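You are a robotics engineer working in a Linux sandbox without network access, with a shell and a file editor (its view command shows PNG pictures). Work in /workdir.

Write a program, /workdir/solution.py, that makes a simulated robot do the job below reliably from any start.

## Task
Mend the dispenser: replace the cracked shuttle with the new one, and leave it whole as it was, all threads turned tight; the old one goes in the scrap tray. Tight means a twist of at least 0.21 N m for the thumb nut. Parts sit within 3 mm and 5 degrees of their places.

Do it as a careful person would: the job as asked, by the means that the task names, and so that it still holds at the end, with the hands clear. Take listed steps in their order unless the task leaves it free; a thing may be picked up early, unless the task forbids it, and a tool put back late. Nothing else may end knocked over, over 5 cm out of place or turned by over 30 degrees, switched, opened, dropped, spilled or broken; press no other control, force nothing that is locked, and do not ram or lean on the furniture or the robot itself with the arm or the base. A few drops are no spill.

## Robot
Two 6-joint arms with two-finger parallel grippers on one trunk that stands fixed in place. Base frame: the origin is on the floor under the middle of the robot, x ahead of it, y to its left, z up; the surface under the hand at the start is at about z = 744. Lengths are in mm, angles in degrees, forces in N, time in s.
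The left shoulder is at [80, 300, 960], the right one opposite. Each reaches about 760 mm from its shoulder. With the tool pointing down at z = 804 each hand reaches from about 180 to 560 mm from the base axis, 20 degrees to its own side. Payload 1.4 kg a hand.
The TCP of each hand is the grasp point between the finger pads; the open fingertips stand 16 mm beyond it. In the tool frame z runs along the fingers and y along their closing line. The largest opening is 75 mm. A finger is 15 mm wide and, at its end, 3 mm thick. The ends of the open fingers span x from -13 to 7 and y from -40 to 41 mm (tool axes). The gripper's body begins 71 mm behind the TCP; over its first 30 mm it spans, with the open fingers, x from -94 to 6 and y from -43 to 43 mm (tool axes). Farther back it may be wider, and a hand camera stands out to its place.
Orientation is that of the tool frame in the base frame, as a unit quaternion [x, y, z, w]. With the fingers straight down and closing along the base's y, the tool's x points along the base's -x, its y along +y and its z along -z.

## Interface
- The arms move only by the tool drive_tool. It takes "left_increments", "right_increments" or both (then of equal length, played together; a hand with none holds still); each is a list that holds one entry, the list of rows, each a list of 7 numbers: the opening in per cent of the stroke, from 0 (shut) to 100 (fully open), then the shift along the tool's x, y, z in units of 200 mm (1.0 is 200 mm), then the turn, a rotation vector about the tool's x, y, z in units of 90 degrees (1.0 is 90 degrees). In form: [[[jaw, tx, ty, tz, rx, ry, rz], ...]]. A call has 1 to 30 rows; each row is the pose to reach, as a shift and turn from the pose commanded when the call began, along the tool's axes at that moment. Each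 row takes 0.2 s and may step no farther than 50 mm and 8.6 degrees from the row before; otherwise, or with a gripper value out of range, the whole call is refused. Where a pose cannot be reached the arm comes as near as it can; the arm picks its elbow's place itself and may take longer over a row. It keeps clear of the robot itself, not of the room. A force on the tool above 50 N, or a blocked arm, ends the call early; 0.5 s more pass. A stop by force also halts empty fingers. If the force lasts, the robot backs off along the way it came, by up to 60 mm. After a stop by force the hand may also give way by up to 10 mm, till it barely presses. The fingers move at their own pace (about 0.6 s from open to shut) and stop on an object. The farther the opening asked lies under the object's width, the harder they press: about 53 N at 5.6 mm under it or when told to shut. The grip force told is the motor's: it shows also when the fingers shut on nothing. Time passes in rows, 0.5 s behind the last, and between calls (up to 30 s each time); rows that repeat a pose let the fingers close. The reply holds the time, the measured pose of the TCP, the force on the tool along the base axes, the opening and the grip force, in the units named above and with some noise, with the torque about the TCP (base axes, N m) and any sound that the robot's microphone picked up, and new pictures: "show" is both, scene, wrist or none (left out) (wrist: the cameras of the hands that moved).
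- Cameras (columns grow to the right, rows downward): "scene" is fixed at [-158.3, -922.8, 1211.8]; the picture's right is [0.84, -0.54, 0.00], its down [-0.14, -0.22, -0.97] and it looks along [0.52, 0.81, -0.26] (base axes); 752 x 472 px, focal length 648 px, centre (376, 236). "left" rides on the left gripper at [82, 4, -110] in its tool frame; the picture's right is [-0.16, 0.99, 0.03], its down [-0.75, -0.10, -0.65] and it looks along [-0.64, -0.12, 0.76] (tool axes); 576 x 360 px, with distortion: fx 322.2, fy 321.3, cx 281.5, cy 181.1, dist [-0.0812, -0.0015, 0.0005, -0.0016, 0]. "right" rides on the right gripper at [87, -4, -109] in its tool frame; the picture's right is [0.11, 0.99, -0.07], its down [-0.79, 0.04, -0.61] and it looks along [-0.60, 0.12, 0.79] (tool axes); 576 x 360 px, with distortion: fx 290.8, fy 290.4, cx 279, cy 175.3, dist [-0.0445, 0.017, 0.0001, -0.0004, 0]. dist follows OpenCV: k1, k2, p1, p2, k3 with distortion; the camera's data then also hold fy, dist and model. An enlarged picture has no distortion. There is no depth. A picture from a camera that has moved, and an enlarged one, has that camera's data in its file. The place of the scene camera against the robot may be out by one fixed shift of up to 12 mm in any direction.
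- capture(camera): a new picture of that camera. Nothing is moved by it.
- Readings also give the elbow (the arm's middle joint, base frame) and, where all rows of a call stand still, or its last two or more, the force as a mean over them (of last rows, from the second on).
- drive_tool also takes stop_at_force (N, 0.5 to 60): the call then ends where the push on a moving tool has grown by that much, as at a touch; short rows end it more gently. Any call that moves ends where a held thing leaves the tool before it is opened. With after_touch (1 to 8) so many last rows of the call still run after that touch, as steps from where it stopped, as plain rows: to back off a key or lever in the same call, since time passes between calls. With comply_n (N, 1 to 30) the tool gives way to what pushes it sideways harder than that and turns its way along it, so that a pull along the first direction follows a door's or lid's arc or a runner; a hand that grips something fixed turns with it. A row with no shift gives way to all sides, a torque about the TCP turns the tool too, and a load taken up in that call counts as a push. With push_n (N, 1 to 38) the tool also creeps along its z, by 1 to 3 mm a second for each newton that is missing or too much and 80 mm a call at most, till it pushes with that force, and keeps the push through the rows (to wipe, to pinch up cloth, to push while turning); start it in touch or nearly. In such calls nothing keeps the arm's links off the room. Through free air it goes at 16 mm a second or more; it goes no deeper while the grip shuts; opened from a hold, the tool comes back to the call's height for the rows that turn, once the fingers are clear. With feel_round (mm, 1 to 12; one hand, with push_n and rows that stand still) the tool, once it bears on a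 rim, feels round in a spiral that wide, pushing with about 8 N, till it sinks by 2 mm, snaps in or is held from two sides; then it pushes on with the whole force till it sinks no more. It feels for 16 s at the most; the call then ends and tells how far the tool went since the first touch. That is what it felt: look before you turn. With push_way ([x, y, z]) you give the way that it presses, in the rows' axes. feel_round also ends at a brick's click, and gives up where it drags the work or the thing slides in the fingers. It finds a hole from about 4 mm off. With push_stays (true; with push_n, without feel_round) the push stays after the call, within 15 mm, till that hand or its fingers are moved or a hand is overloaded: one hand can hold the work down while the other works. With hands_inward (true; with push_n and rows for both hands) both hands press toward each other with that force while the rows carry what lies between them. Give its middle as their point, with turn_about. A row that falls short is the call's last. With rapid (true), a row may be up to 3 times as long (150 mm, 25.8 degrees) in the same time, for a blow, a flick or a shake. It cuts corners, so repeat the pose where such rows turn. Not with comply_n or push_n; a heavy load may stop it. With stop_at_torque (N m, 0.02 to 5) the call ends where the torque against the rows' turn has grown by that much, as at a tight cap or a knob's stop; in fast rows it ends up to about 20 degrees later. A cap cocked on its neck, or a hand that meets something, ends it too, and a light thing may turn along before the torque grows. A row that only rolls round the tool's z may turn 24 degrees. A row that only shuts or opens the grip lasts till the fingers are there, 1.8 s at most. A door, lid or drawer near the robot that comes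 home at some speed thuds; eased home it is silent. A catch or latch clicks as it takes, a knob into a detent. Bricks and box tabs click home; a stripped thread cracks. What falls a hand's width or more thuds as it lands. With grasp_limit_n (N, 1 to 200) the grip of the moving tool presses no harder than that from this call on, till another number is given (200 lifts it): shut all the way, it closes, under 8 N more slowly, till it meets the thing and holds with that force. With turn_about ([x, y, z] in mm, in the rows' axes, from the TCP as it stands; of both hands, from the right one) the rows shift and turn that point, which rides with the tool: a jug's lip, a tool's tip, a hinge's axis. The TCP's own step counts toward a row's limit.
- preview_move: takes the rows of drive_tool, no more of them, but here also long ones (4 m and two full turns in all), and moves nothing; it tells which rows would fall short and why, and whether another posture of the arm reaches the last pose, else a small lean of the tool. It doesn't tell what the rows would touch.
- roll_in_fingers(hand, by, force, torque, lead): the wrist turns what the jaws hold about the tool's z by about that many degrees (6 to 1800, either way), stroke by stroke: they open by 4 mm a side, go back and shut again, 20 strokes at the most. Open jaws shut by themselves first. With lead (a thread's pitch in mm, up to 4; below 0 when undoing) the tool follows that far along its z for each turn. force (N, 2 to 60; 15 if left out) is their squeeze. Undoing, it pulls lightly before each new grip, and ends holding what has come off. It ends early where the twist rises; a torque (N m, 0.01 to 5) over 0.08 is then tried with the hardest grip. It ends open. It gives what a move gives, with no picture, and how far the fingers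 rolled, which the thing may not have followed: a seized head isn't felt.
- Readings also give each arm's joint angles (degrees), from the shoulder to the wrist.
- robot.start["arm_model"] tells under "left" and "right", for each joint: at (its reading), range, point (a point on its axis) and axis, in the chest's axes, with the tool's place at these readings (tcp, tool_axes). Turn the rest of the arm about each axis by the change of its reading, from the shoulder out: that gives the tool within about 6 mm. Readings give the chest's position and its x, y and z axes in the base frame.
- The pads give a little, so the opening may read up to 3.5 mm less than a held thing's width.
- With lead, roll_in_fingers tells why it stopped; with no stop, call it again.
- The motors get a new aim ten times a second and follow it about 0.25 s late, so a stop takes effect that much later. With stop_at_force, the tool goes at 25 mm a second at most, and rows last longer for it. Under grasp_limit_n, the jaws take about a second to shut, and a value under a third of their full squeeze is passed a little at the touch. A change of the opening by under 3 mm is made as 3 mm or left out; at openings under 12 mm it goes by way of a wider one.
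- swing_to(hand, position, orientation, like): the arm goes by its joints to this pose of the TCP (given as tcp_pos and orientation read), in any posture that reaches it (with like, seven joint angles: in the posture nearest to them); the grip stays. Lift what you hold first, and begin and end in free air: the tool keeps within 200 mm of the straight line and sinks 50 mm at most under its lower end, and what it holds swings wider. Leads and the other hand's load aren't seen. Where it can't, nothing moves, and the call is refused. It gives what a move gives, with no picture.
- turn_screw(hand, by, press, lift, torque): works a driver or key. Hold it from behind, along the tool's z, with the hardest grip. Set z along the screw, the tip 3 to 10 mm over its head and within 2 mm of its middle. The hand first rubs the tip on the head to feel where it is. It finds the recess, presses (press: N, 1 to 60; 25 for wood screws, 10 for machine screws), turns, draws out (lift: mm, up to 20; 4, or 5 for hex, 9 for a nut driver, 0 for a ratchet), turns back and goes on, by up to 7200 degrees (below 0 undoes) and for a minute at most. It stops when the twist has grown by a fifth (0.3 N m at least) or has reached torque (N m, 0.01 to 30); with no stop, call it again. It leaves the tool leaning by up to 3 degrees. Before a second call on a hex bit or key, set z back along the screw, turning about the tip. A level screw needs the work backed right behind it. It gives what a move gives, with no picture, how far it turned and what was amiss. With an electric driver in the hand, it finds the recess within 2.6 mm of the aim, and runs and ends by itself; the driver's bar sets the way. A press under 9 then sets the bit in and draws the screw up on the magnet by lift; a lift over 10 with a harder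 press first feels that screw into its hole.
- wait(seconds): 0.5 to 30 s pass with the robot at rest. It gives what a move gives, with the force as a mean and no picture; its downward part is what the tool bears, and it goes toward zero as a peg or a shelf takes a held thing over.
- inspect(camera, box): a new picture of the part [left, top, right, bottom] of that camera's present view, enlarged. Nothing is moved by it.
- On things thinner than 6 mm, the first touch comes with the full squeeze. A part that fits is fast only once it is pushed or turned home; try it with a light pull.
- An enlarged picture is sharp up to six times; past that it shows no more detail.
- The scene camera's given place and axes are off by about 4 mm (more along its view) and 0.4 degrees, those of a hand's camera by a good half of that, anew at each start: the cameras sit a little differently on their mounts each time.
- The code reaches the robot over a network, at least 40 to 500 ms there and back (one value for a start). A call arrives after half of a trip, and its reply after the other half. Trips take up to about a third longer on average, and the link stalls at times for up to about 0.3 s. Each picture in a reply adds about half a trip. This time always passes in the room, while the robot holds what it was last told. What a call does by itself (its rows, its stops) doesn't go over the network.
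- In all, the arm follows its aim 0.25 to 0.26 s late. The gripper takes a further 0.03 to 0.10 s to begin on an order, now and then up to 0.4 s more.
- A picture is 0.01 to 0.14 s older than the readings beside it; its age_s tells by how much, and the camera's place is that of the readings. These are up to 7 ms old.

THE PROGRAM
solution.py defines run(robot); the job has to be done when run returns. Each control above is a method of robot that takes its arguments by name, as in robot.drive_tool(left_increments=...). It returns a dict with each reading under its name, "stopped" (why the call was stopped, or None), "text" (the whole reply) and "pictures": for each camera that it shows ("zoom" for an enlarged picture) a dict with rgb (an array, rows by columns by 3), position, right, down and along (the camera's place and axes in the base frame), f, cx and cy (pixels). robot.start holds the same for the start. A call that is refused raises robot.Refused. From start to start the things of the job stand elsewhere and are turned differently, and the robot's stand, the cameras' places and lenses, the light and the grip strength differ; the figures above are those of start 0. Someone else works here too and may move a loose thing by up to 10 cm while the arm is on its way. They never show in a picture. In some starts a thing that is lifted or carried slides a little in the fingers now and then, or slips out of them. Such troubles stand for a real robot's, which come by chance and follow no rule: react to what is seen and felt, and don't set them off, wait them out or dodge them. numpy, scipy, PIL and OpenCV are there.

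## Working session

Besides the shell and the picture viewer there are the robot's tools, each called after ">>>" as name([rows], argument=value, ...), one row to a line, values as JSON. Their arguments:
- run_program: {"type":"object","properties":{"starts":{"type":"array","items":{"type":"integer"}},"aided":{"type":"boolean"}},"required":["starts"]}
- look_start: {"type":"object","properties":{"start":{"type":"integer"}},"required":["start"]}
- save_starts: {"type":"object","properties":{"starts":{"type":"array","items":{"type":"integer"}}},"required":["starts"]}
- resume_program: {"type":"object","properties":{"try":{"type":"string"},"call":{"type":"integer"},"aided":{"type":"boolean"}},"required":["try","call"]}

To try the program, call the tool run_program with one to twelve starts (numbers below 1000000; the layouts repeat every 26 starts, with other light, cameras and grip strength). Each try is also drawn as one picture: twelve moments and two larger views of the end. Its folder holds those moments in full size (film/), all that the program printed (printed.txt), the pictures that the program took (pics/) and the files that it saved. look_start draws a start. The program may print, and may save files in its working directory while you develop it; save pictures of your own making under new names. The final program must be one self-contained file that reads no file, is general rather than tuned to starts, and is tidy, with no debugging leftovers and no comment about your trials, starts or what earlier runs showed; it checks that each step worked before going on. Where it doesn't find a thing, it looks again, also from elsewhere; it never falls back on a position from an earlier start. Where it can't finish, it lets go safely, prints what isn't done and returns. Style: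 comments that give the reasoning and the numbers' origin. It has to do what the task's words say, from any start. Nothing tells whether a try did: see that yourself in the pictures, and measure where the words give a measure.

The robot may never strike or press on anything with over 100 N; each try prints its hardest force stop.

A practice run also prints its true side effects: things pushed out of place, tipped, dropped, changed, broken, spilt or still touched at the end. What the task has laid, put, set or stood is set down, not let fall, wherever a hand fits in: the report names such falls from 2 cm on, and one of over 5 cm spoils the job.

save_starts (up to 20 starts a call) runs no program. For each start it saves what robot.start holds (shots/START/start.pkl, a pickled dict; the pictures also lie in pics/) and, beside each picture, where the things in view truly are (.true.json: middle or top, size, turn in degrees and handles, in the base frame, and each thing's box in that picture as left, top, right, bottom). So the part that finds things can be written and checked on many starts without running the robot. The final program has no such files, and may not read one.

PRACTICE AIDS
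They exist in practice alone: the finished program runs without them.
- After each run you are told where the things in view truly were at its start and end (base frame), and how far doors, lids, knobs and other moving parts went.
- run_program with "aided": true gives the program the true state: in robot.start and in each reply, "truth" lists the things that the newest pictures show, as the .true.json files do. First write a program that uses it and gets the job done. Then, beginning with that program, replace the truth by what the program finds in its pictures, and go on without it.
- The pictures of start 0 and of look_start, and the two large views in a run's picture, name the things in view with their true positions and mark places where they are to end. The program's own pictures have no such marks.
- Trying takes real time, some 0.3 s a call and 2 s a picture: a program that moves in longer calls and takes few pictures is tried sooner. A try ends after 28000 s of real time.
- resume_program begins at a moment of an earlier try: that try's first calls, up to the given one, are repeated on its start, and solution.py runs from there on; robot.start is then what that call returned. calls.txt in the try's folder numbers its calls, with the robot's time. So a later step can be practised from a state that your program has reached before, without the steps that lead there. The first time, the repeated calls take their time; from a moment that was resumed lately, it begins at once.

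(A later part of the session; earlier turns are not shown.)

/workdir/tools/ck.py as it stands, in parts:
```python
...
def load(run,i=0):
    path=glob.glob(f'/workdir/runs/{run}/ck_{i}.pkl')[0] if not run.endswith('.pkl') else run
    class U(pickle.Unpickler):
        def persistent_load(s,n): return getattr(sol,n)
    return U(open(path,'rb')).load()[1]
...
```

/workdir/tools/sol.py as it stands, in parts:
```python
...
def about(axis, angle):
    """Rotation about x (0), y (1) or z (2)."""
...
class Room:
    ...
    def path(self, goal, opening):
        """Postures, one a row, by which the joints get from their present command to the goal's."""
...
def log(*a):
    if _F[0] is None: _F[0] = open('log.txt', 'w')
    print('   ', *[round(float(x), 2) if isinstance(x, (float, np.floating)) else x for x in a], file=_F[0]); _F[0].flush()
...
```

>>> run_program(starts=[179,154,155,156,157,158,185,160,191,194,197,166], aided=true)

```text
start 179: the program ran to its end; ended at 1098 s after 431 calls; force stops 0; side effects: none; picture: runs/034_start179/film.png
truly, at the start (base frame, mm): dispenser base middle [470.0, 229.0, 823.0], turned -90.0 degrees; shuttle middle [409.0, -14.0, 760.0], turned 108.0 degrees; guide plate middle [475.0, 229.0, 812.0], turned -90.0 degrees; pink hopper cone middle [475.0, 229.0, 821.0], turned -90.0 degrees; hopper tube middle [475.0, 229.0, 849.0], turned -90.0 degrees; top plate middle [475.0, 229.0, 891.0], turned -90.0 degrees; thumb nut middle [475.0, 276.0, 896.0], turned -90.0 degrees; thumb nut middle [476.0, 182.0, 896.0], turned -90.0 degrees; cracked shuttle middle [478.0, 229.0, 807.0], turned -90.0 degrees; scrap tray top [460.0, -132.0, 750.0], turned -97.0 degrees; scrap tray middle [460.0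, -132.0, 760.0], turned -97.0 degrees; folded pink t-shirt middle [424.0, -621.0, 776.0], turned -90.0 degrees; folded pink t-shirt middle [428.0, -628.0, 756.0], turned -93.0 degrees; spinner leaflet middle [772.0, 394.0, 884.0], turned 89.0 degrees; kit leaflet middle [746.0, -544.0, 884.0], turned 75.0 degrees; dispenser leaflet middle [759.0, -46.0, 884.0], turned -91.0 degrees
truly, at the end (base frame, mm): dispenser base middle [469.0, 229.0, 823.0], turned -90.0 degrees; shuttle middle [477.0, 229.0, 807.0], turned -89.0 degrees; guide plate middle [475.0, 229.0, 812.0], turned -90.0 degrees; pink hopper cone middle [475.0, 229.0, 821.0], turned -89.0 degrees; hopper tube middle [475.0, 229.0, 849.0], turned -90.0 degrees; top plate middle [475.0, 229.0, 891.0], turned -90.0 degrees; thumb nut middle [475.0, 276.0, 896.0], turned 30.0 degrees; thumb nut middle [474.0, 182.0, 896.0], turned -35.0 degrees; cracked shuttle middle [457.0, -123.0, 764.0], turned -98.0 degrees; scrap tray top [460.0, -132.0, 750.0], turned -97.0 degrees; folded pink t-shirt middle [424.0, -621.0, 776.0], turned -90.0 degrees; folded pink t-shirt middle [428.0, -628.0, 756.0], turned -93.0 degrees; scrap tray middle [460.0, -132.0, 760.0], turned -97.0 degrees
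Done; size 0.935 real 2423

start 154: the program ran to its end; ended at 1076 s after 464 calls; force stops 0; side effects: none; picture: runs/034_start154/film.png
truly, at the start (base frame, mm): dispenser base middle [522.0, 117.0, 812.0], turned -136.0 degrees; shuttle middle [403.0, -13.0, 747.0], turned 160.0 degrees; guide plate middle [526.0, 113.0, 801.0], turned -136.0 degrees; pink hopper cone middle [526.0, 113.0, 811.0], turned -136.0 degrees; hopper tube middle [526.0, 113.0, 839.0], turned -136.0 degrees; top plate middle [526.0, 113.0, 883.0], turned -136.0 degrees; thumb nut middle [561.0, 147.0, 889.0], turned -136.0 degrees; thumb nut middle [490.0, 79.0, 889.0], turned -136.0 degrees; cracked shuttle middle [528.0, 111.0, 796.0], turned -136.0 degrees; scrap tray top [319.0, -152.0, 736.0], turned -142.0 degrees; scrap tray middle [319.0, -152.0, 748.0], turned -142.0 degrees; dispenser leaflet middle [619.0, -247.0, 871.0], turned -139.0 degrees; kit leaflet middle [276.0, -573.0, 871.0], turned 15.0 degrees; spinner hook middle [716.0, -559.0, 755.0], turned -49.0 degrees
truly, at the end (base frame, mm): dispenser base middle [519.0, 115.0, 812.0], turned -134.0 degrees; shuttle middle [526.0, 109.0, 796.0], turned -134.0 degrees; guide plate middle [523.0, 111.0, 801.0], turned -134.0 degrees; pink hopper cone middle [523.0, 111.0, 811.0], turned -135.0 degrees; hopper tube middle [523.0, 111.0, 839.0], turned -135.0 degrees; top plate middle [523.0, 111.0, 883.0], turned -134.0 degrees; thumb nut middle [557.0, 146.0, 889.0], turned -56.0 degrees; thumb nut middle [488.0, 76.0, 889.0], turned -22.0 degrees; cracked shuttle middle [319.0, -155.0, 751.0], turned -143.0 degrees; scrap tray top [319.0, -152.0, 736.0], turned -142.0 degrees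; kit leaflet middle [276.0, -573.0, 871.0], turned 15.0 degrees; scrap tray middle [319.0, -152.0, 748.0], turned -142.0 degrees; dispenser leaflet middle [619.0, -247.0, 871.0], turned -139.0 degrees
Done; size 0.978 real 2374

start 155: the program ran to its end; ended at 1197 s after 463 calls; force stops 0; side effects: none; picture: runs/034_start155/film.png
truly, at the start (base frame, mm): dispenser base middle [497.0, 146.0, 817.0], turned -112.0 degrees; shuttle middle [537.0, -97.0, 750.0], turned -156.0 degrees; guide plate middle [502.0, 144.0, 805.0], turned -112.0 degrees; pink hopper cone middle [502.0, 144.0, 815.0], turned -112.0 degrees; hopper tube middle [502.0, 144.0, 844.0], turned -112.0 degrees; top plate middle [502.0, 144.0, 889.0], turned -112.0 degrees; thumb nut middle [521.0, 190.0, 894.0], turned -112.0 degrees; thumb nut middle [483.0, 97.0, 894.0], turned -112.0 degrees; cracked shuttle middle [505.0, 142.0, 800.0], turned -112.0 degrees; scrap tray top [474.0, -245.0, 739.0], turned -97.0 degrees; scrap tray middle [474.0, -245.0, 749.0], turned -97.0 degrees; folded pink t-shirt middle [403.0, -636.0, 765.0], turned -93.0 degrees; folded pink t-shirt middle [406.0, -644.0, 745.0], turned -96.0 degrees; kit leaflet middle [706.0, -532.0, 869.0], turned 82.0 degrees; spinner leaflet middle [803.0, 359.0, 869.0], turned 86.0 degrees; dispenser leaflet middle [767.0, -79.0, 869.0], turned -94.0 degrees
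truly, at the end (base frame, mm): dispenser base middle [481.0, 147.0, 817.0], turned -111.0 degrees; shuttle middle [487.0, 144.0, 800.0], turned -112.0 degrees; guide plate middle [487.0, 145.0, 805.0], turned -112.0 degrees; pink hopper cone middle [486.0, 144.0, 815.0], turned -111.0 degrees; hopper tube middle [486.0, 144.0, 844.0], turned -112.0 degrees; top plate middle [487.0, 145.0, 889.0], turned -111.0 degrees; thumb nut middle [504.0, 191.0, 894.0], turned -19.0 degrees; thumb nut middle [468.0, 98.0, 894.0], turned -40.0 degrees; cracked shuttle middle [476.0, -245.0, 754.0], turned -109.0 degrees; scrap tray top [474.0, -245.0, 739.0], turned -97.0 degrees; folded pink t-shirt middle [403.0, -636.0, 765.0], turned -93.0 degrees; scrap tray middle [474.0, -245.0, 749.0], turned -97.0 degrees; folded pink t-shirt middle [406.0, -644.0, 745.0], turned -96.0 degrees
Trouble in scrapping the cracked shuttle: the left arm can't reach [ 413. -220.  817.].
Trouble in fitting the new shuttle: the new shuttle isn't home.
Done; size 0.986 real 2633

start 156: the program ran to its end; ended at 981 s after 439 calls; force stops 0; side effects: none; picture: runs/034_start156/film.png
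truly, at the start (base frame, mm): dispenser base middle [520.0, 206.0, 829.0], turned -48.0 degrees; shuttle middle [540.0, 14.0, 760.0], turned 43.0 degrees; guide plate middle [524.0, 210.0, 818.0], turned -48.0 degrees; pink hopper cone middle [524.0, 210.0, 828.0], turned -48.0 degrees; hopper tube middle [524.0, 210.0, 858.0], turned -48.0 degrees; top plate middle [524.0, 210.0, 905.0], turned -48.0 degrees; thumb nut middle [489.0, 248.0, 910.0], turned -48.0 degrees; thumb nut middle [559.0, 172.0, 910.0], turned -48.0 degrees; cracked shuttle middle [526.0, 212.0, 812.0], turned -48.0 degrees; scrap tray top [512.0, -153.0, 749.0], turned -87.0 degrees; scrap tray middle [512.0, -153.0, 760.0], turned -87.0 degrees; folded pink t-shirt middle [516.0, -571.0, 774.0], turned -86.0 degrees; folded pink t-shirt middle [520.0, -578.0, 754.0], turned -89.0 degrees; spinner leaflet middle [796.0, 465.0, 873.0], turned 92.0 degrees
truly, at the end (base frame, mm): dispenser base middle [517.0, 206.0, 829.0], turned -48.0 degrees; shuttle middle [524.0, 213.0, 812.0], turned -49.0 degrees; guide plate middle [521.0, 210.0, 818.0], turned -48.0 degrees; pink hopper cone middle [521.0, 210.0, 828.0], turned -48.0 degrees; hopper tube middle [521.0, 210.0, 858.0], turned -48.0 degrees; top plate middle [522.0, 210.0, 905.0], turned -48.0 degrees; thumb nut middle [487.0, 248.0, 910.0], turned -50.0 degrees; thumb nut middle [556.0, 172.0, 910.0], turned -61.0 degrees; cracked shuttle middle [519.0, -141.0, 764.0], turned -86.0 degrees; scrap tray top [512.0, -153.0, 749.0], turned -87.0 degrees; folded pink t-shirt middle [516.0, -571.0, 774.0], turned -86.0 degrees; folded pink t-shirt middle [520.0, -578.0, 754.0], turned -89.0 degrees
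Done; size 1.032 real 2170

start 157: the program ran to its end; ended at 1064 s after 451 calls; force stops 0; side effects: none; picture: runs/034_start157/film.png
truly, at the start (base frame, mm): dispenser base middle [506.0, 147.0, 816.0], turned -97.0 degrees; shuttle middle [642.0, 201.0, 752.0], turned 18.0 degrees; guide plate middle [511.0, 146.0, 805.0], turned -97.0 degrees; pink hopper cone middle [511.0, 146.0, 814.0], turned -97.0 degrees; hopper tube middle [511.0, 146.0, 842.0], turned -97.0 degrees; top plate middle [511.0, 146.0, 885.0], turned -97.0 degrees; thumb nut middle [517.0, 194.0, 890.0], turned -97.0 degrees; thumb nut middle [506.0, 99.0, 890.0], turned -97.0 degrees; cracked shuttle middle [514.0, 146.0, 800.0], turned -97.0 degrees; scrap tray top [542.0, -167.0, 742.0], turned -73.0 degrees; scrap tray middle [542.0, -167.0, 753.0], turned -73.0 degrees; folded pink t-shirt middle [499.0, -558.0, 768.0], turned -89.0 degrees; folded pink t-shirt middle [503.0, -565.0, 748.0], turned -91.0 degrees
truly, at the end (base frame, mm): dispenser base middle [503.0, 148.0, 816.0], turned -96.0 degrees; shuttle middle [510.0, 148.0, 800.0], turned -96.0 degrees; guide plate middle [508.0, 147.0, 805.0], turned -96.0 degrees; pink hopper cone middle [508.0, 148.0, 814.0], turned -96.0 degrees; hopper tube middle [508.0, 148.0, 842.0], turned -96.0 degrees; top plate middle [507.0, 148.0, 885.0], turned -96.0 degrees; thumb nut middle [513.0, 195.0, 890.0], turned 40.0 degrees; thumb nut middle [503.0, 100.0, 890.0], turned -133.0 degrees; cracked shuttle middle [536.0, -154.0, 756.0], turned -72.0 degrees; scrap tray top [542.0, -167.0, 742.0], turned -73.0 degrees; folded pink t-shirt middle [499.0, -558.0, 768.0], turned -89.0 degrees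; folded pink t-shirt middle [503.0, -565.0, 748.0], turned -91.0 degrees
Done; size 0.945 real 2344

start 158: the program ran to its end; ended at 1271 s after 544 calls; force stops 0; side effects: none; picture: runs/034_start158/film.png
truly, at the start (base frame, mm): dispenser base middle [535.0, 145.0, 823.0], turned -127.0 degrees; shuttle middle [527.0, -105.0, 761.0], turned -94.0 degrees; guide plate middle [539.0, 142.0, 812.0], turned -127.0 degrees; pink hopper cone middle [539.0, 142.0, 821.0], turned -127.0 degrees; hopper tube middle [539.0, 142.0, 848.0], turned -127.0 degrees; top plate middle [539.0, 142.0, 890.0], turned -127.0 degrees; thumb nut middle [567.0, 179.0, 895.0], turned -127.0 degrees; thumb nut middle [511.0, 106.0, 895.0], turned -127.0 degrees; cracked shuttle middle [541.0, 141.0, 807.0], turned -127.0 degrees; scrap tray top [512.0, -236.0, 751.0], turned -87.0 degrees; scrap tray middle [512.0, -236.0, 762.0], turned -87.0 degrees; spinner leaflet middle [779.0, 358.0, 870.0], turned 91.0 degrees; dispenser leaflet middle [776.0, -73.0, 870.0], turned -81.0 degrees; kit leaflet middle [773.0, -516.0, 870.0], turned 110.0 degrees
truly, at the end (base frame, mm): dispenser base middle [535.0, 154.0, 823.0], turned -130.0 degrees; shuttle middle [541.0, 149.0, 807.0], turned -130.0 degrees; guide plate middle [538.0, 151.0, 812.0], turned -130.0 degrees; pink hopper cone middle [539.0, 151.0, 821.0], turned -114.0 degrees; hopper tube middle [538.0, 150.0, 848.0], turned -133.0 degrees; top plate middle [539.0, 151.0, 890.0], turned -130.0 degrees; thumb nut middle [569.0, 186.0, 895.0], turned -104.0 degrees; thumb nut middle [509.0, 115.0, 895.0], turned -85.0 degrees; cracked shuttle middle [516.0, -237.0, 765.0], turned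 -99.0 degrees; scrap tray top [512.0, -236.0, 751.0], turned -87.0 degrees; scrap tray middle [512.0, -236.0, 762.0], turned -87.0 degrees; folded pink t-shirt middle [473.0, -671.0, 777.0], turned -88.0 degrees
Trouble in putting back the first nut: the fingers have missed the thumb nut.
Trouble in tightening the nuts: the fingers have missed the thumb nut.
Trouble in tightening the nuts: the left arm can't reach [574. 153. 931.].
Trouble in tightening the nuts: the fingers have missed the thumb nut.
Trouble in tightening the nuts: the fingers have missed the thumb nut.
Trouble in tightening the nuts: the left arm can't reach [577. 154. 931.].
Done; size 0.928 real 2618

start 185: the program ran to its end; ended at 850 s after 392 calls; force stops 0; side effects: none; picture: runs/034_start185/film.png
truly, at the start (base frame, mm): dispenser base middle [532.0, 180.0, 813.0], turned -73.0 degrees; shuttle middle [535.0, -27.0, 746.0], turned -84.0 degrees; guide plate middle [537.0, 182.0, 801.0], turned -73.0 degrees; hopper tube middle [537.0, 182.0, 840.0], turned -73.0 degrees; top plate middle [537.0, 182.0, 885.0], turned -73.0 degrees; thumb nut middle [522.0, 230.0, 891.0], turned -73.0 degrees; thumb nut middle [552.0, 134.0, 891.0], turned -73.0 degrees; cracked shuttle middle [540.0, 183.0, 796.0], turned -73.0 degrees; scrap tray top [537.0, -222.0, 735.0], turned -76.0 degrees; scrap tray middle [537.0, -222.0, 746.0], turned -76.0 degrees; folded pink t-shirt middle [544.0, -633.0, 761.0], turned -84.0 degrees; folded pink t-shirt middle [548.0, -640.0, 741.0], turned -87.0 degrees
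truly, at the end (base frame, mm): dispenser base middle [523.0, 179.0, 813.0], turned -69.0 degrees; shuttle middle [531.0, 182.0, 796.0], turned -69.0 degrees; guide plate middle [528.0, 182.0, 801.0], turned -69.0 degrees; pink hopper cone middle [529.0, 182.0, 811.0], turned -69.0 degrees; hopper tube middle [529.0, 182.0, 840.0], turned -68.0 degrees; top plate middle [528.0, 182.0, 885.0], turned -69.0 degrees; thumb nut middle [510.0, 228.0, 891.0], turned -30.0 degrees; thumb nut middle [546.0, 135.0, 891.0], turned -60.0 degrees; cracked shuttle middle [538.0, -212.0, 750.0], turned -77.0 degrees; scrap tray top [537.0, -222.0, 735.0], turned -76.0 degrees; scrap tray middle [537.0, -222.0, 746.0], turned -76.0 degrees
Done; size 0.994 real 1968

start 160: the program ran to its end; ended at 921 s after 414 calls; force stops 0; side effects: none; picture: runs/034_start160/film.png
truly, at the start (base frame, mm): dispenser base middle [465.0, 187.0, 820.0], turned -77.0 degrees; shuttle middle [391.0, -6.0, 751.0], turned 35.0 degrees; guide plate middle [471.0, 188.0, 809.0], turned -77.0 degrees; pink hopper cone middle [471.0, 188.0, 818.0], turned -77.0 degrees; hopper tube middle [471.0, 188.0, 849.0], turned -77.0 degrees; top plate middle [471.0, 188.0, 896.0], turned -77.0 degrees; thumb nut middle [459.0, 239.0, 901.0], turned -77.0 degrees; thumb nut middle [483.0, 138.0, 901.0], turned -77.0 degrees; cracked shuttle middle [474.0, 189.0, 803.0], turned -77.0 degrees; scrap tray top [478.0, -242.0, 739.0], turned -105.0 degrees; scrap tray middle [478.0, -242.0, 749.0], turned -105.0 degrees; folded pink t-shirt middle [393.0, -677.0, 765.0], turned -94.0 degrees; dispenser leaflet middle [764.0, -125.0, 874.0], turned -95.0 degrees; spinner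 leaflet middle [805.0, 314.0, 874.0], turned 85.0 degrees
truly, at the end (base frame, mm): dispenser base middle [463.0, 186.0, 820.0], turned -76.0 degrees; shuttle middle [472.0, 188.0, 803.0], turned -76.0 degrees; guide plate middle [469.0, 188.0, 809.0], turned -76.0 degrees; pink hopper cone middle [469.0, 188.0, 818.0], turned -77.0 degrees; hopper tube middle [469.0, 188.0, 849.0], turned -77.0 degrees; top plate middle [469.0, 188.0, 896.0], turned -76.0 degrees; thumb nut middle [456.0, 238.0, 901.0], turned -6.0 degrees; thumb nut middle [481.0, 137.0, 901.0], turned -15.0 degrees; cracked shuttle middle [481.0, -243.0, 755.0], turned -129.0 degrees; scrap tray top [478.0, -242.0, 739.0], turned -105.0 degrees; scrap tray middle [478.0, -242.0, 749.0], turned -105.0 degrees; folded pink t-shirt middle [393.0, -677.0, 765.0], turned -94.0 degrees; folded pink t-shirt middle [397.0, -685.0, 745.0], turned -96.0 degrees
Done; size 1.031 real 2183

start 191: the program ran to its end; ended at 944 s after 430 calls; force stops 0; side effects: none; picture: runs/034_start191/film.png
truly, at the start (base frame, mm): dispenser base middle [461.0, 255.0, 830.0], turned -4.0 degrees; shuttle middle [582.0, 75.0, 764.0], turned -7.0 degrees; guide plate middle [462.0, 260.0, 819.0], turned -4.0 degrees; pink hopper cone middle [462.0, 260.0, 828.0], turned -4.0 degrees; hopper tube middle [462.0, 260.0, 857.0], turned -4.0 degrees; top plate middle [462.0, 260.0, 901.0], turned -4.0 degrees; thumb nut middle [413.0, 264.0, 906.0], turned -4.0 degrees; thumb nut middle [510.0, 256.0, 906.0], turned -4.0 degrees; cracked shuttle middle [462.0, 263.0, 813.0], turned -4.0 degrees; scrap tray top [425.0, 19.0, 753.0], turned -104.0 degrees; folded pink t-shirt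 middle [469.0, -579.0, 779.0], turned -88.0 degrees; folded pink t-shirt middle [473.0, -587.0, 759.0], turned -90.0 degrees; scrap tray middle [425.0, 19.0, 763.0], turned -104.0 degrees
truly, at the end (base frame, mm): dispenser base middle [459.0, 254.0, 830.0], turned -6.0 degrees; shuttle middle [460.0, 263.0, 813.0], turned -5.0 degrees; guide plate middle [460.0, 260.0, 819.0], turned -6.0 degrees; pink hopper cone middle [460.0, 260.0, 828.0], turned -6.0 degrees; hopper tube middle [460.0, 260.0, 857.0], turned -7.0 degrees; top plate middle [460.0, 260.0, 901.0], turned -6.0 degrees; thumb nut middle [411.0, 264.0, 906.0], turned 65.0 degrees; thumb nut middle [509.0, 255.0, 906.0], turned 50.0 degrees; cracked shuttle middle [437.0, 31.0, 768.0], turned -103.0 degrees; scrap tray top [425.0, 19.0, 753.0], turned -104.0 degrees; folded pink t-shirt middle [469.0, -579.0, 779.0], turned -88.0 degrees; folded pink t-shirt middle [473.0, -587.0, 759.0], turned -90.0 degrees
Trouble in making room for the hands: the dispenser isn't seen where it was.
Trouble in taking off the first nut: the dispenser has moved.
Done; size 0.978 real 2024

start 194: the program ran to its end; ended at 1136 s after 435 calls; force stops 0; side effects: none; picture: runs/034_start194/film.png
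truly, at the start (base frame, mm): dispenser base middle [405.0, 291.0, 811.0], turned -101.0 degrees; shuttle middle [353.0, 110.0, 748.0], turned 133.0 degrees; guide plate middle [410.0, 290.0, 800.0], turned -101.0 degrees; pink hopper cone middle [410.0, 290.0, 809.0], turned -101.0 degrees; hopper tube middle [410.0, 290.0, 837.0], turned -101.0 degrees; top plate middle [410.0, 290.0, 880.0], turned -101.0 degrees; thumb nut middle [420.0, 336.0, 885.0], turned -101.0 degrees; thumb nut middle [401.0, 244.0, 885.0], turned -101.0 degrees; cracked shuttle middle [413.0, 289.0, 795.0], turned -101.0 degrees; scrap tray top [399.0, -139.0, 738.0], turned -106.0 degrees; scrap tray middle [399.0, -139.0, 750.0], turned -106.0 degrees; folded pink t-shirt middle [331.0, -562.0, 764.0], turned -91.0 degrees; folded pink t-shirt middle [335.0, -569.0, 744.0], turned -94.0 degrees; kit leaflet middle [657.0, -464.0, 872.0], turned 94.0 degrees; dispenser leaflet middle [676.0, 8.0, 872.0], turned -92.0 degrees
truly, at the end (base frame, mm): dispenser base middle [408.0, 291.0, 811.0], turned -102.0 degrees; shuttle middle [416.0, 289.0, 795.0], turned -102.0 degrees; guide plate middle [413.0, 290.0, 800.0], turned -102.0 degrees; pink hopper cone middle [413.0, 290.0, 809.0], turned -102.0 degrees; hopper tube middle [413.0, 291.0, 837.0], turned -102.0 degrees; top plate middle [413.0, 291.0, 880.0], turned -102.0 degrees; thumb nut middle [423.0, 336.0, 885.0], turned -21.0 degrees; thumb nut middle [403.0, 244.0, 885.0], turned -12.0 degrees; cracked shuttle middle [403.0, -128.0, 752.0], turned -106.0 degrees; scrap tray top [399.0, -139.0, 738.0], turned -106.0 degrees; folded pink t-shirt middle [331.0, -562.0, 764.0], turned -91.0 degrees; folded pink t-shirt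 middle [335.0, -569.0, 744.0], turned -94.0 degrees; scrap tray middle [399.0, -139.0, 750.0], turned -106.0 degrees
Done; size 0.937 real 2287

start 197: the program ran to its end; ended at 1125 s after 479 calls; force stops 0; side effects: none; picture: runs/034_start197/film.png
truly, at the start (base frame, mm): dispenser base middle [405.0, 115.0, 826.0], turned -54.0 degrees; shuttle middle [506.0, -22.0, 762.0], turned -46.0 degrees; guide plate middle [409.0, 119.0, 815.0], turned -54.0 degrees; pink hopper cone middle [409.0, 119.0, 824.0], turned -54.0 degrees; hopper tube middle [409.0, 119.0, 852.0], turned -54.0 degrees; top plate middle [409.0, 119.0, 895.0], turned -54.0 degrees; thumb nut middle [381.0, 157.0, 900.0], turned -54.0 degrees; thumb nut middle [437.0, 80.0, 900.0], turned -54.0 degrees; cracked shuttle middle [411.0, 120.0, 810.0], turned -54.0 degrees; scrap tray top [649.0, -70.0, 752.0], turned -53.0 degrees; spinner leaflet middle [425.0, 547.0, 886.0], turned 135.0 degrees; dispenser leaflet middle [732.0, 232.0, 886.0], turned -45.0 degrees; scrap tray middle [649.0, -70.0, 763.0], turned -53.0 degrees
truly, at the end (base frame, mm): dispenser base middle [409.0, 118.0, 826.0], turned -40.0 degrees; shuttle middle [415.0, 125.0, 810.0], turned -40.0 degrees; guide plate middle [413.0, 123.0, 815.0], turned -40.0 degrees; pink hopper cone middle [412.0, 123.0, 824.0], turned -40.0 degrees; hopper tube middle [412.0, 122.0, 852.0], turned -39.0 degrees; top plate middle [412.0, 123.0, 895.0], turned -40.0 degrees; thumb nut middle [376.0, 152.0, 900.0], turned 14.0 degrees; thumb nut middle [449.0, 91.0, 900.0], turned -2.0 degrees; cracked shuttle middle [662.0, -79.0, 766.0], turned -53.0 degrees; scrap tray top [649.0, -70.0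, 752.0], turned -53.0 degrees; spinner leaflet middle [425.0, 547.0, 886.0], turned 135.0 degrees
Done; size 0.948 real 2514

start 166: the program ran to its end; ended at 1065 s after 460 calls; force stops 0; side effects: none; picture: runs/034_start166/film.png
truly, at the start (base frame, mm): dispenser base middle [503.0, 87.0, 830.0], turned -113.0 degrees; shuttle middle [544.0, -119.0, 763.0], turned 125.0 degrees; guide plate middle [508.0, 85.0, 819.0], turned -113.0 degrees; pink hopper cone middle [508.0, 85.0, 828.0], turned -113.0 degrees; hopper tube middle [508.0, 85.0, 858.0], turned -113.0 degrees; top plate middle [508.0, 85.0, 903.0], turned -113.0 degrees; thumb nut middle [528.0, 131.0, 908.0], turned -113.0 degrees; thumb nut middle [489.0, 39.0, 908.0], turned -113.0 degrees; cracked shuttle middle [511.0, 84.0, 813.0], turned -113.0 degrees; scrap tray top [569.0, -261.0, 752.0], turned -97.0 degrees; scrap tray middle [569.0, -261.0, 764.0], turned -97.0 degrees; folded pink t-shirt middle [533.0, -680.0, 778.0], turned -86.0 degrees; spinner leaflet middle [808.0, 357.0, 887.0], turned 93.0 degrees; folded pink t-shirt middle [538.0, -688.0, 758.0], turned -89.0 degrees
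truly, at the end (base frame, mm): dispenser base middle [498.0, 87.0, 830.0], turned -112.0 degrees; shuttle middle [505.0, 84.0, 813.0], turned -113.0 degrees; guide plate middle [504.0, 84.0, 819.0], turned -112.0 degrees; pink hopper cone middle [504.0, 85.0, 828.0], turned -111.0 degrees; hopper tube middle [505.0, 85.0, 858.0], turned -112.0 degrees; top plate middle [504.0, 85.0, 903.0], turned -112.0 degrees; thumb nut middle [522.0, 131.0, 908.0], turned -69.0 degrees; thumb nut middle [485.0, 39.0, 908.0], turned -17.0 degrees; cracked shuttle middle [575.0, -274.0, 767.0], turned 82.0 degrees; scrap tray top [569.0, -261.0, 752.0], turned -97.0 degrees; scrap tray middle [569.0, -261.0, 764.0], turned -97.0 degrees
Done; size 0.996 real 2430
```

```bash
cd /workdir; cat > tools/home.py <<'E'
import sys; sys.path.insert(0,'/workdir/tools')
from ck import *
def off(th,name):
    d={t['name']:t for t in th if 'centre' in t}
    if name not in d or 'dispenser base' not in d: return None
    b=d['dispenser base']; return (about(2,-b['yaw'])@(np.array(d[name]['centre'])-b['centre']))[1]
for d in sorted(sum([glob.glob('/workdir/runs/'+a) for a in sys.argv[1:]],[])):
    rec=pickle.load(open(d+'/rec.pkl','rb')); L=open(d+'/log.txt').read().split('\n')
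    o=[off(x[2].get('truth',[]),'cracked shuttle') for x in rec[:100]]; o=[v for v in o if v is not None]
    ck=[int(l.split()[3]) for l in L if 'CHECKPOINT' in l]; n=ck[5 if len(ck)>8 else 4]
    w=[off(x[2].get('truth',[]),'shuttle') for x in rec[n-1:]]; w=np.array([v for v in w if v is not None])
    k=load(d+'/ck_0.pkl').size
    print(d[-12:],f'old {np.mean(o)/k:.1f} new first {w[:3].mean()-8.85*k:.1f} mid {w.mean()-8.85*k:.1f} last {w[-8:].mean()-8.85*k:.1f}','seen',[l.split()[1] for l in L if 'HOME' in l])
E
python3 tools/home.py '032*' '034*'
```

```text
032_start141 old 8.3 new first -1.7 mid -2.3 last -2.0 seen ['-0.86']
032_start142 old 8.6 new first -0.0 mid -0.0 last -0.0 seen ['1.57']
032_start143 old 8.1 new first -2.6 mid -2.6 last -2.6 seen ['-0.25']
032_start144 old 8.9 new first 1.0 mid 0.1 last 0.0 seen ['2.13']
032_start145 old 8.2 new first -2.0 mid -1.0 last -1.2 seen ['-0.21']
032_start146 old 8.4 new first 1.0 mid 0.5 last 0.4 seen ['2.27']
032_start147 old 8.8 new first -2.2 mid -2.2 last -2.2 seen ['0.37']
032_start148 old 8.9 new first 0.3 mid -0.3 last -0.2 seen ['1.72']
032_start149 old 8.5 new first -0.6 mid 0.3 last 0.5 seen ['1.49']
032_start150 old 8.6 new first 0.4 mid 0.2 last -0.2 seen ['1.4']
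032_start151 old 8.5 new first -0.2 mid -0.1 last -0.2 seen ['2.25']
032_start152 old 8.6 new first -0.4 mid -1.1 last -1.4 seen ['-0.02']
034_start154 old 8.7 new first -0.2 mid 0.3 last 0.6 seen ['1.18']
034_start155 old 9.0 new first -2.4 mid -2.3 last -2.1 seen ['-2.34', '0.05']
034_start156 old 8.5 new first 0.1 mid 0.6 last 0.8 seen ['3.93']
034_start157 old 8.6 new first -0.4 mid -1.1 last -1.4 seen ['-0.77']
034_start158 old 8.1 new first 0.4 mid 0.3 last -0.4 seen ['2.93']
034_start160 old 8.9 new first 1.1 mid 0.2 last 0.1 seen ['1.75']
034_start166 old 8.5 new first -1.2 mid -1.2 last -1.2 seen ['-0.97']
034_start179 old 8.5 new first -0.3 mid -0.3 last -0.3 seen ['-0.28']
034_start185 old 8.8 new first 0.7 mid -0.1 last -0.2 seen ['1.84']
034_start191 old 8.2 new first -0.6 mid 0.2 last 0.4 seen ['2.15']
034_start194 old 8.5 new first 0.3 mid 0.3 last -0.0 seen ['3.71']
034_start197 old 8.2 new first 0.1 mid 0.7 last 0.8 seen ['1.57']
```

```bash
cd /workdir && cat tools/tr.sh; bash tools/tr.sh 034_start158 22 6 1 | cut -c1-170; echo ......; bash tools/tr.sh 034_start158 26 12 2 | cut -c1-170; grep NUTHAND runs/034_start158/log.txt | tr -s ' ' | tr '\n' ';'
```

```text
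#!/bin/bash
# tr.sh run lines-before lines-after [nth]
grep -vE "path|cap |ins " runs/$1/log.txt | sed -E 's/(left|right) joints allow[^|]*//; s/rapid=True//; s/M\[[^]]*\]//; s/drive //; s/ +/ /g; s/\[ /[/g' | grep -m${4:-1} -B$2 -A$3 TROUBLE | tail -$(($2+$3+1)) | cut -c1-140
 twist 0.17
 #286 L 16r t724.8 p[565.0,185.0,910.7] F[-10.7,0.6,0.1] w21.7 g58.7 
 twist 0.14
 look left 0.91 res [2.6 1.3 -1.65 -0.18 0.34 0.36] moved [2.62 0.36]
 refine thumb nut 0.98 [-0.14 0.24 0.78 0.53 -0.48 -0. ]
 RISE 3.37
 #289 L 16r t730.5 p[564.0,186.2,911.0] F[-11.8,1.4,0.1] w21.7 g58.5 
 twist 0.16
 #290 L 16r t734.9 p[563.1,186.5,912.8] F[-9.6,0.9,-0.3] w21.7 g58.1 
 twist 0.13
 #291 L 16r t739.4 p[563.5,186.2,912.7] F[-10.6,1.1,-0.1] w21.3 g58.3 
 twist 0.18
 #292 L 16r t743.8 p[563.5,186.7,910.5] F[1.3,0.0,-0.4] w21.7 g58.2 
 twist 0.09
 #293 L 16r t748.2 p[563.1,186.4,911.5] F[-9.5,0.9,0.0] w21.7 g58.1 
 twist 0.15
 #294 L 16r t752.6 p[563.6,186.3,909.6] F[-9.1,0.2,0.4] w21.3 g58.5 
 twist 0.17
 look left 0.88 res [3.69 1.34 -2.33 -0.18 0.49 0.45] moved [3.59 0.45]
 refine thumb nut 0.96 [-0.3 0.27 0.13 0.31 -0.6 0. ]
 RISE 1.73
 #297 L 14r t758.1 p[554.0,182.3,904.3] F[-14.1,-0.7,-2.1] w0.0 g40.1 
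 TROUBLE putting back the first nut the fingers have missed the thumb nut
 #298 L 2r t759.5 p[537.0,173.0,907.7] F[-4.4,-0.9,0.7] w39.5 g0.0 
 #299 L 3r t760.9 p[536.0,171.1,938.4] F[-12.9,1.4,-3.4] w39.9 g0.1 
 NUTHAND left 41 -80.14 49.86
 #300 L 7r t763.2 p[557.5,184.8,932.6] F[-9.6,3.1,-2.0] w39.9 g0.1 
 look left 0.86 res [-0.21 0.61 -0.01 -0.32 0.16 0.45] moved [0.19 0.45]
 refine thumb nut 0.87 [-0.39 -0.14 0.4 0.23 -0.33 -0. ]
......
 #345 L 2r t891.3 p[507.8,116.1,941.3] F[7.2,-1.0,2.7] w40.7 g0.1 
 CHECKPOINT 7 call 345 real 2189.77
 STEP 8 tightening the nuts
 NUTHAND left 41 -75.14 49.86
 NUTHAND left 33 -94.68 45.32
 #346 L 19r t896.1 p[504.4,110.9,938.6] F[-9.8,6.3,-4.4] w40.7 g0.1 
 look left 0.9 res [0.66 -0.56 -3.26 0.35 0.41 0. ] moved [4. 2.24]
 refine thumb nut 0.96 [0.09 0.27 -0.09 -0.28 0.26 -0. ]
 RISE 0.61
 #348 L 1r t897.7 p[503.1,111.8,929.9] F[4.2,-2.4,1.1] w40.7 g0.0 
 #349 L 8r t900.2 p[504.8,112.7,908.8] F[-0.3,0.3,0.5] w40.7 g0.1 
 glide miss [-0.98 0.14 -0.27 0.13 0.18 0.2 ]
 #350 L 4r t902.0 p[505.4,112.7,908.3] F[6.4,-5.0,5.6] w21.7 g58.1 
 twist 0.09
 #351 L 28r stop_at_torque=0.1 t910.1 p[507.9,119.2,910.1] F[-7.2,1.6,2.0] w21.7 g58.3 
 WRING False 138.86 0.1
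 #352 L 2r t911.5 p[507.8,118.4,910.3] F[-1.3,0.3,-0.3] w40.7 g0.1 
 #353 L 3r t912.9 p[507.6,116.8,940.6] F[7.5,0.2,0.8] w40.7 g0.0 
 #354 L 20r t917.8 p[559.9,178.0,935.7] F[-12.0,4.8,-3.2] w40.7 g0.1 
 look left 0.86 res [1.44 0.74 -4.04 -0.47 0.91 0. ] moved [6.71 0.09]
 refine thumb nut 0.77 [0.04 0.34 0.15 -0.35 0.31 -0. ]
 RISE 0.85
 #356 L 1r t919.6 p[555.2,180.2,929.0] F[12.2,-6.0,2.6] w40.7 g0.0 
 #357 L 8r t922.0 p[554.9,180.1,909.1] F[1.2,-0.2,0.6] w40.7 g0.1 
 glide miss [-0.05 0.35 -1.55 0.13 0.11 -0.06]
 #358 L 4r t923.8 p[556.0,173.2,911.4] F[6.7,-4.9,7.9] w0.0 g38.7 
 TROUBLE tightening the nuts the fingers have missed the thumb nut
 #359 L 2r t925.2 p[556.2,172.1,909.5] F[6.7,-3.9,1.7] w39.9 g0.0 
 #360 L 2r t926.5 p[555.4,171.5,940.2] F[-13.2,5.5,-3.9] w39.9 g0.0 
 NUTHAND left 33 -75.09 44.91
 NUTHAND left 25 -94.67 45.33
 #361 L 6r t928.7 p[498.2,115.5,942.2] F[1.0,1.0,0.0] w39.9 g0.1 
 look left 0.89 res [0.15 0.13 -3.56 -0.08 0.09 0. ] moved [5.48 0.22]
 refine thumb nut 0.95 [-0.01 -0.27 -0.58 0.39 0.12 -0. ]
 RISE 0.03
 #363 L 1r t930.5 p[505.0,111.2,935.1] F[-6.8,3.7,-2.2] w39.9 g0.0 
 #364 L 8r t932.9 p[503.1,111.9,909.2] F[2.1,-1.2,0.8] w39.9 g0.0 
 glide miss [-0.11 0.41 0.48 0.06 0.08 0.01]
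 #365 L 4r t934.8 p[502.7,112.1,906.8] F[8.1,-4.8,6.2] w21.7 g58.5 
 NUTHAND left 33 -70.14 39.86; NUTHAND left 33 -94.68 45.32; NUTHAND left 33 -70.14 39.86; NUTHAND left 41 -80.14 49.86; NUTHAND left 33 -94.68 45.32; NUTHAND left 41 -75.14 49.86; NUTHAND left 33 -94.68 45.32; NUTHAND left 33 -75.09 44.91; NUTHAND left 25 -94.67 45.33; NUTHAND left 33 -70.28 39.72; NUTHAND left 25 -89.77 40.23; NUTHAND left 33 -75.28 44.72; NUTHAND left 25 -94.77 40.23; NUTHAND left 33 -75.0 45.0; NUTHAND left 25 -94.62 40.38; NUTHAND left 41 -75.1 44.9; NUTHAND left 25 -89.53 40.47;
```

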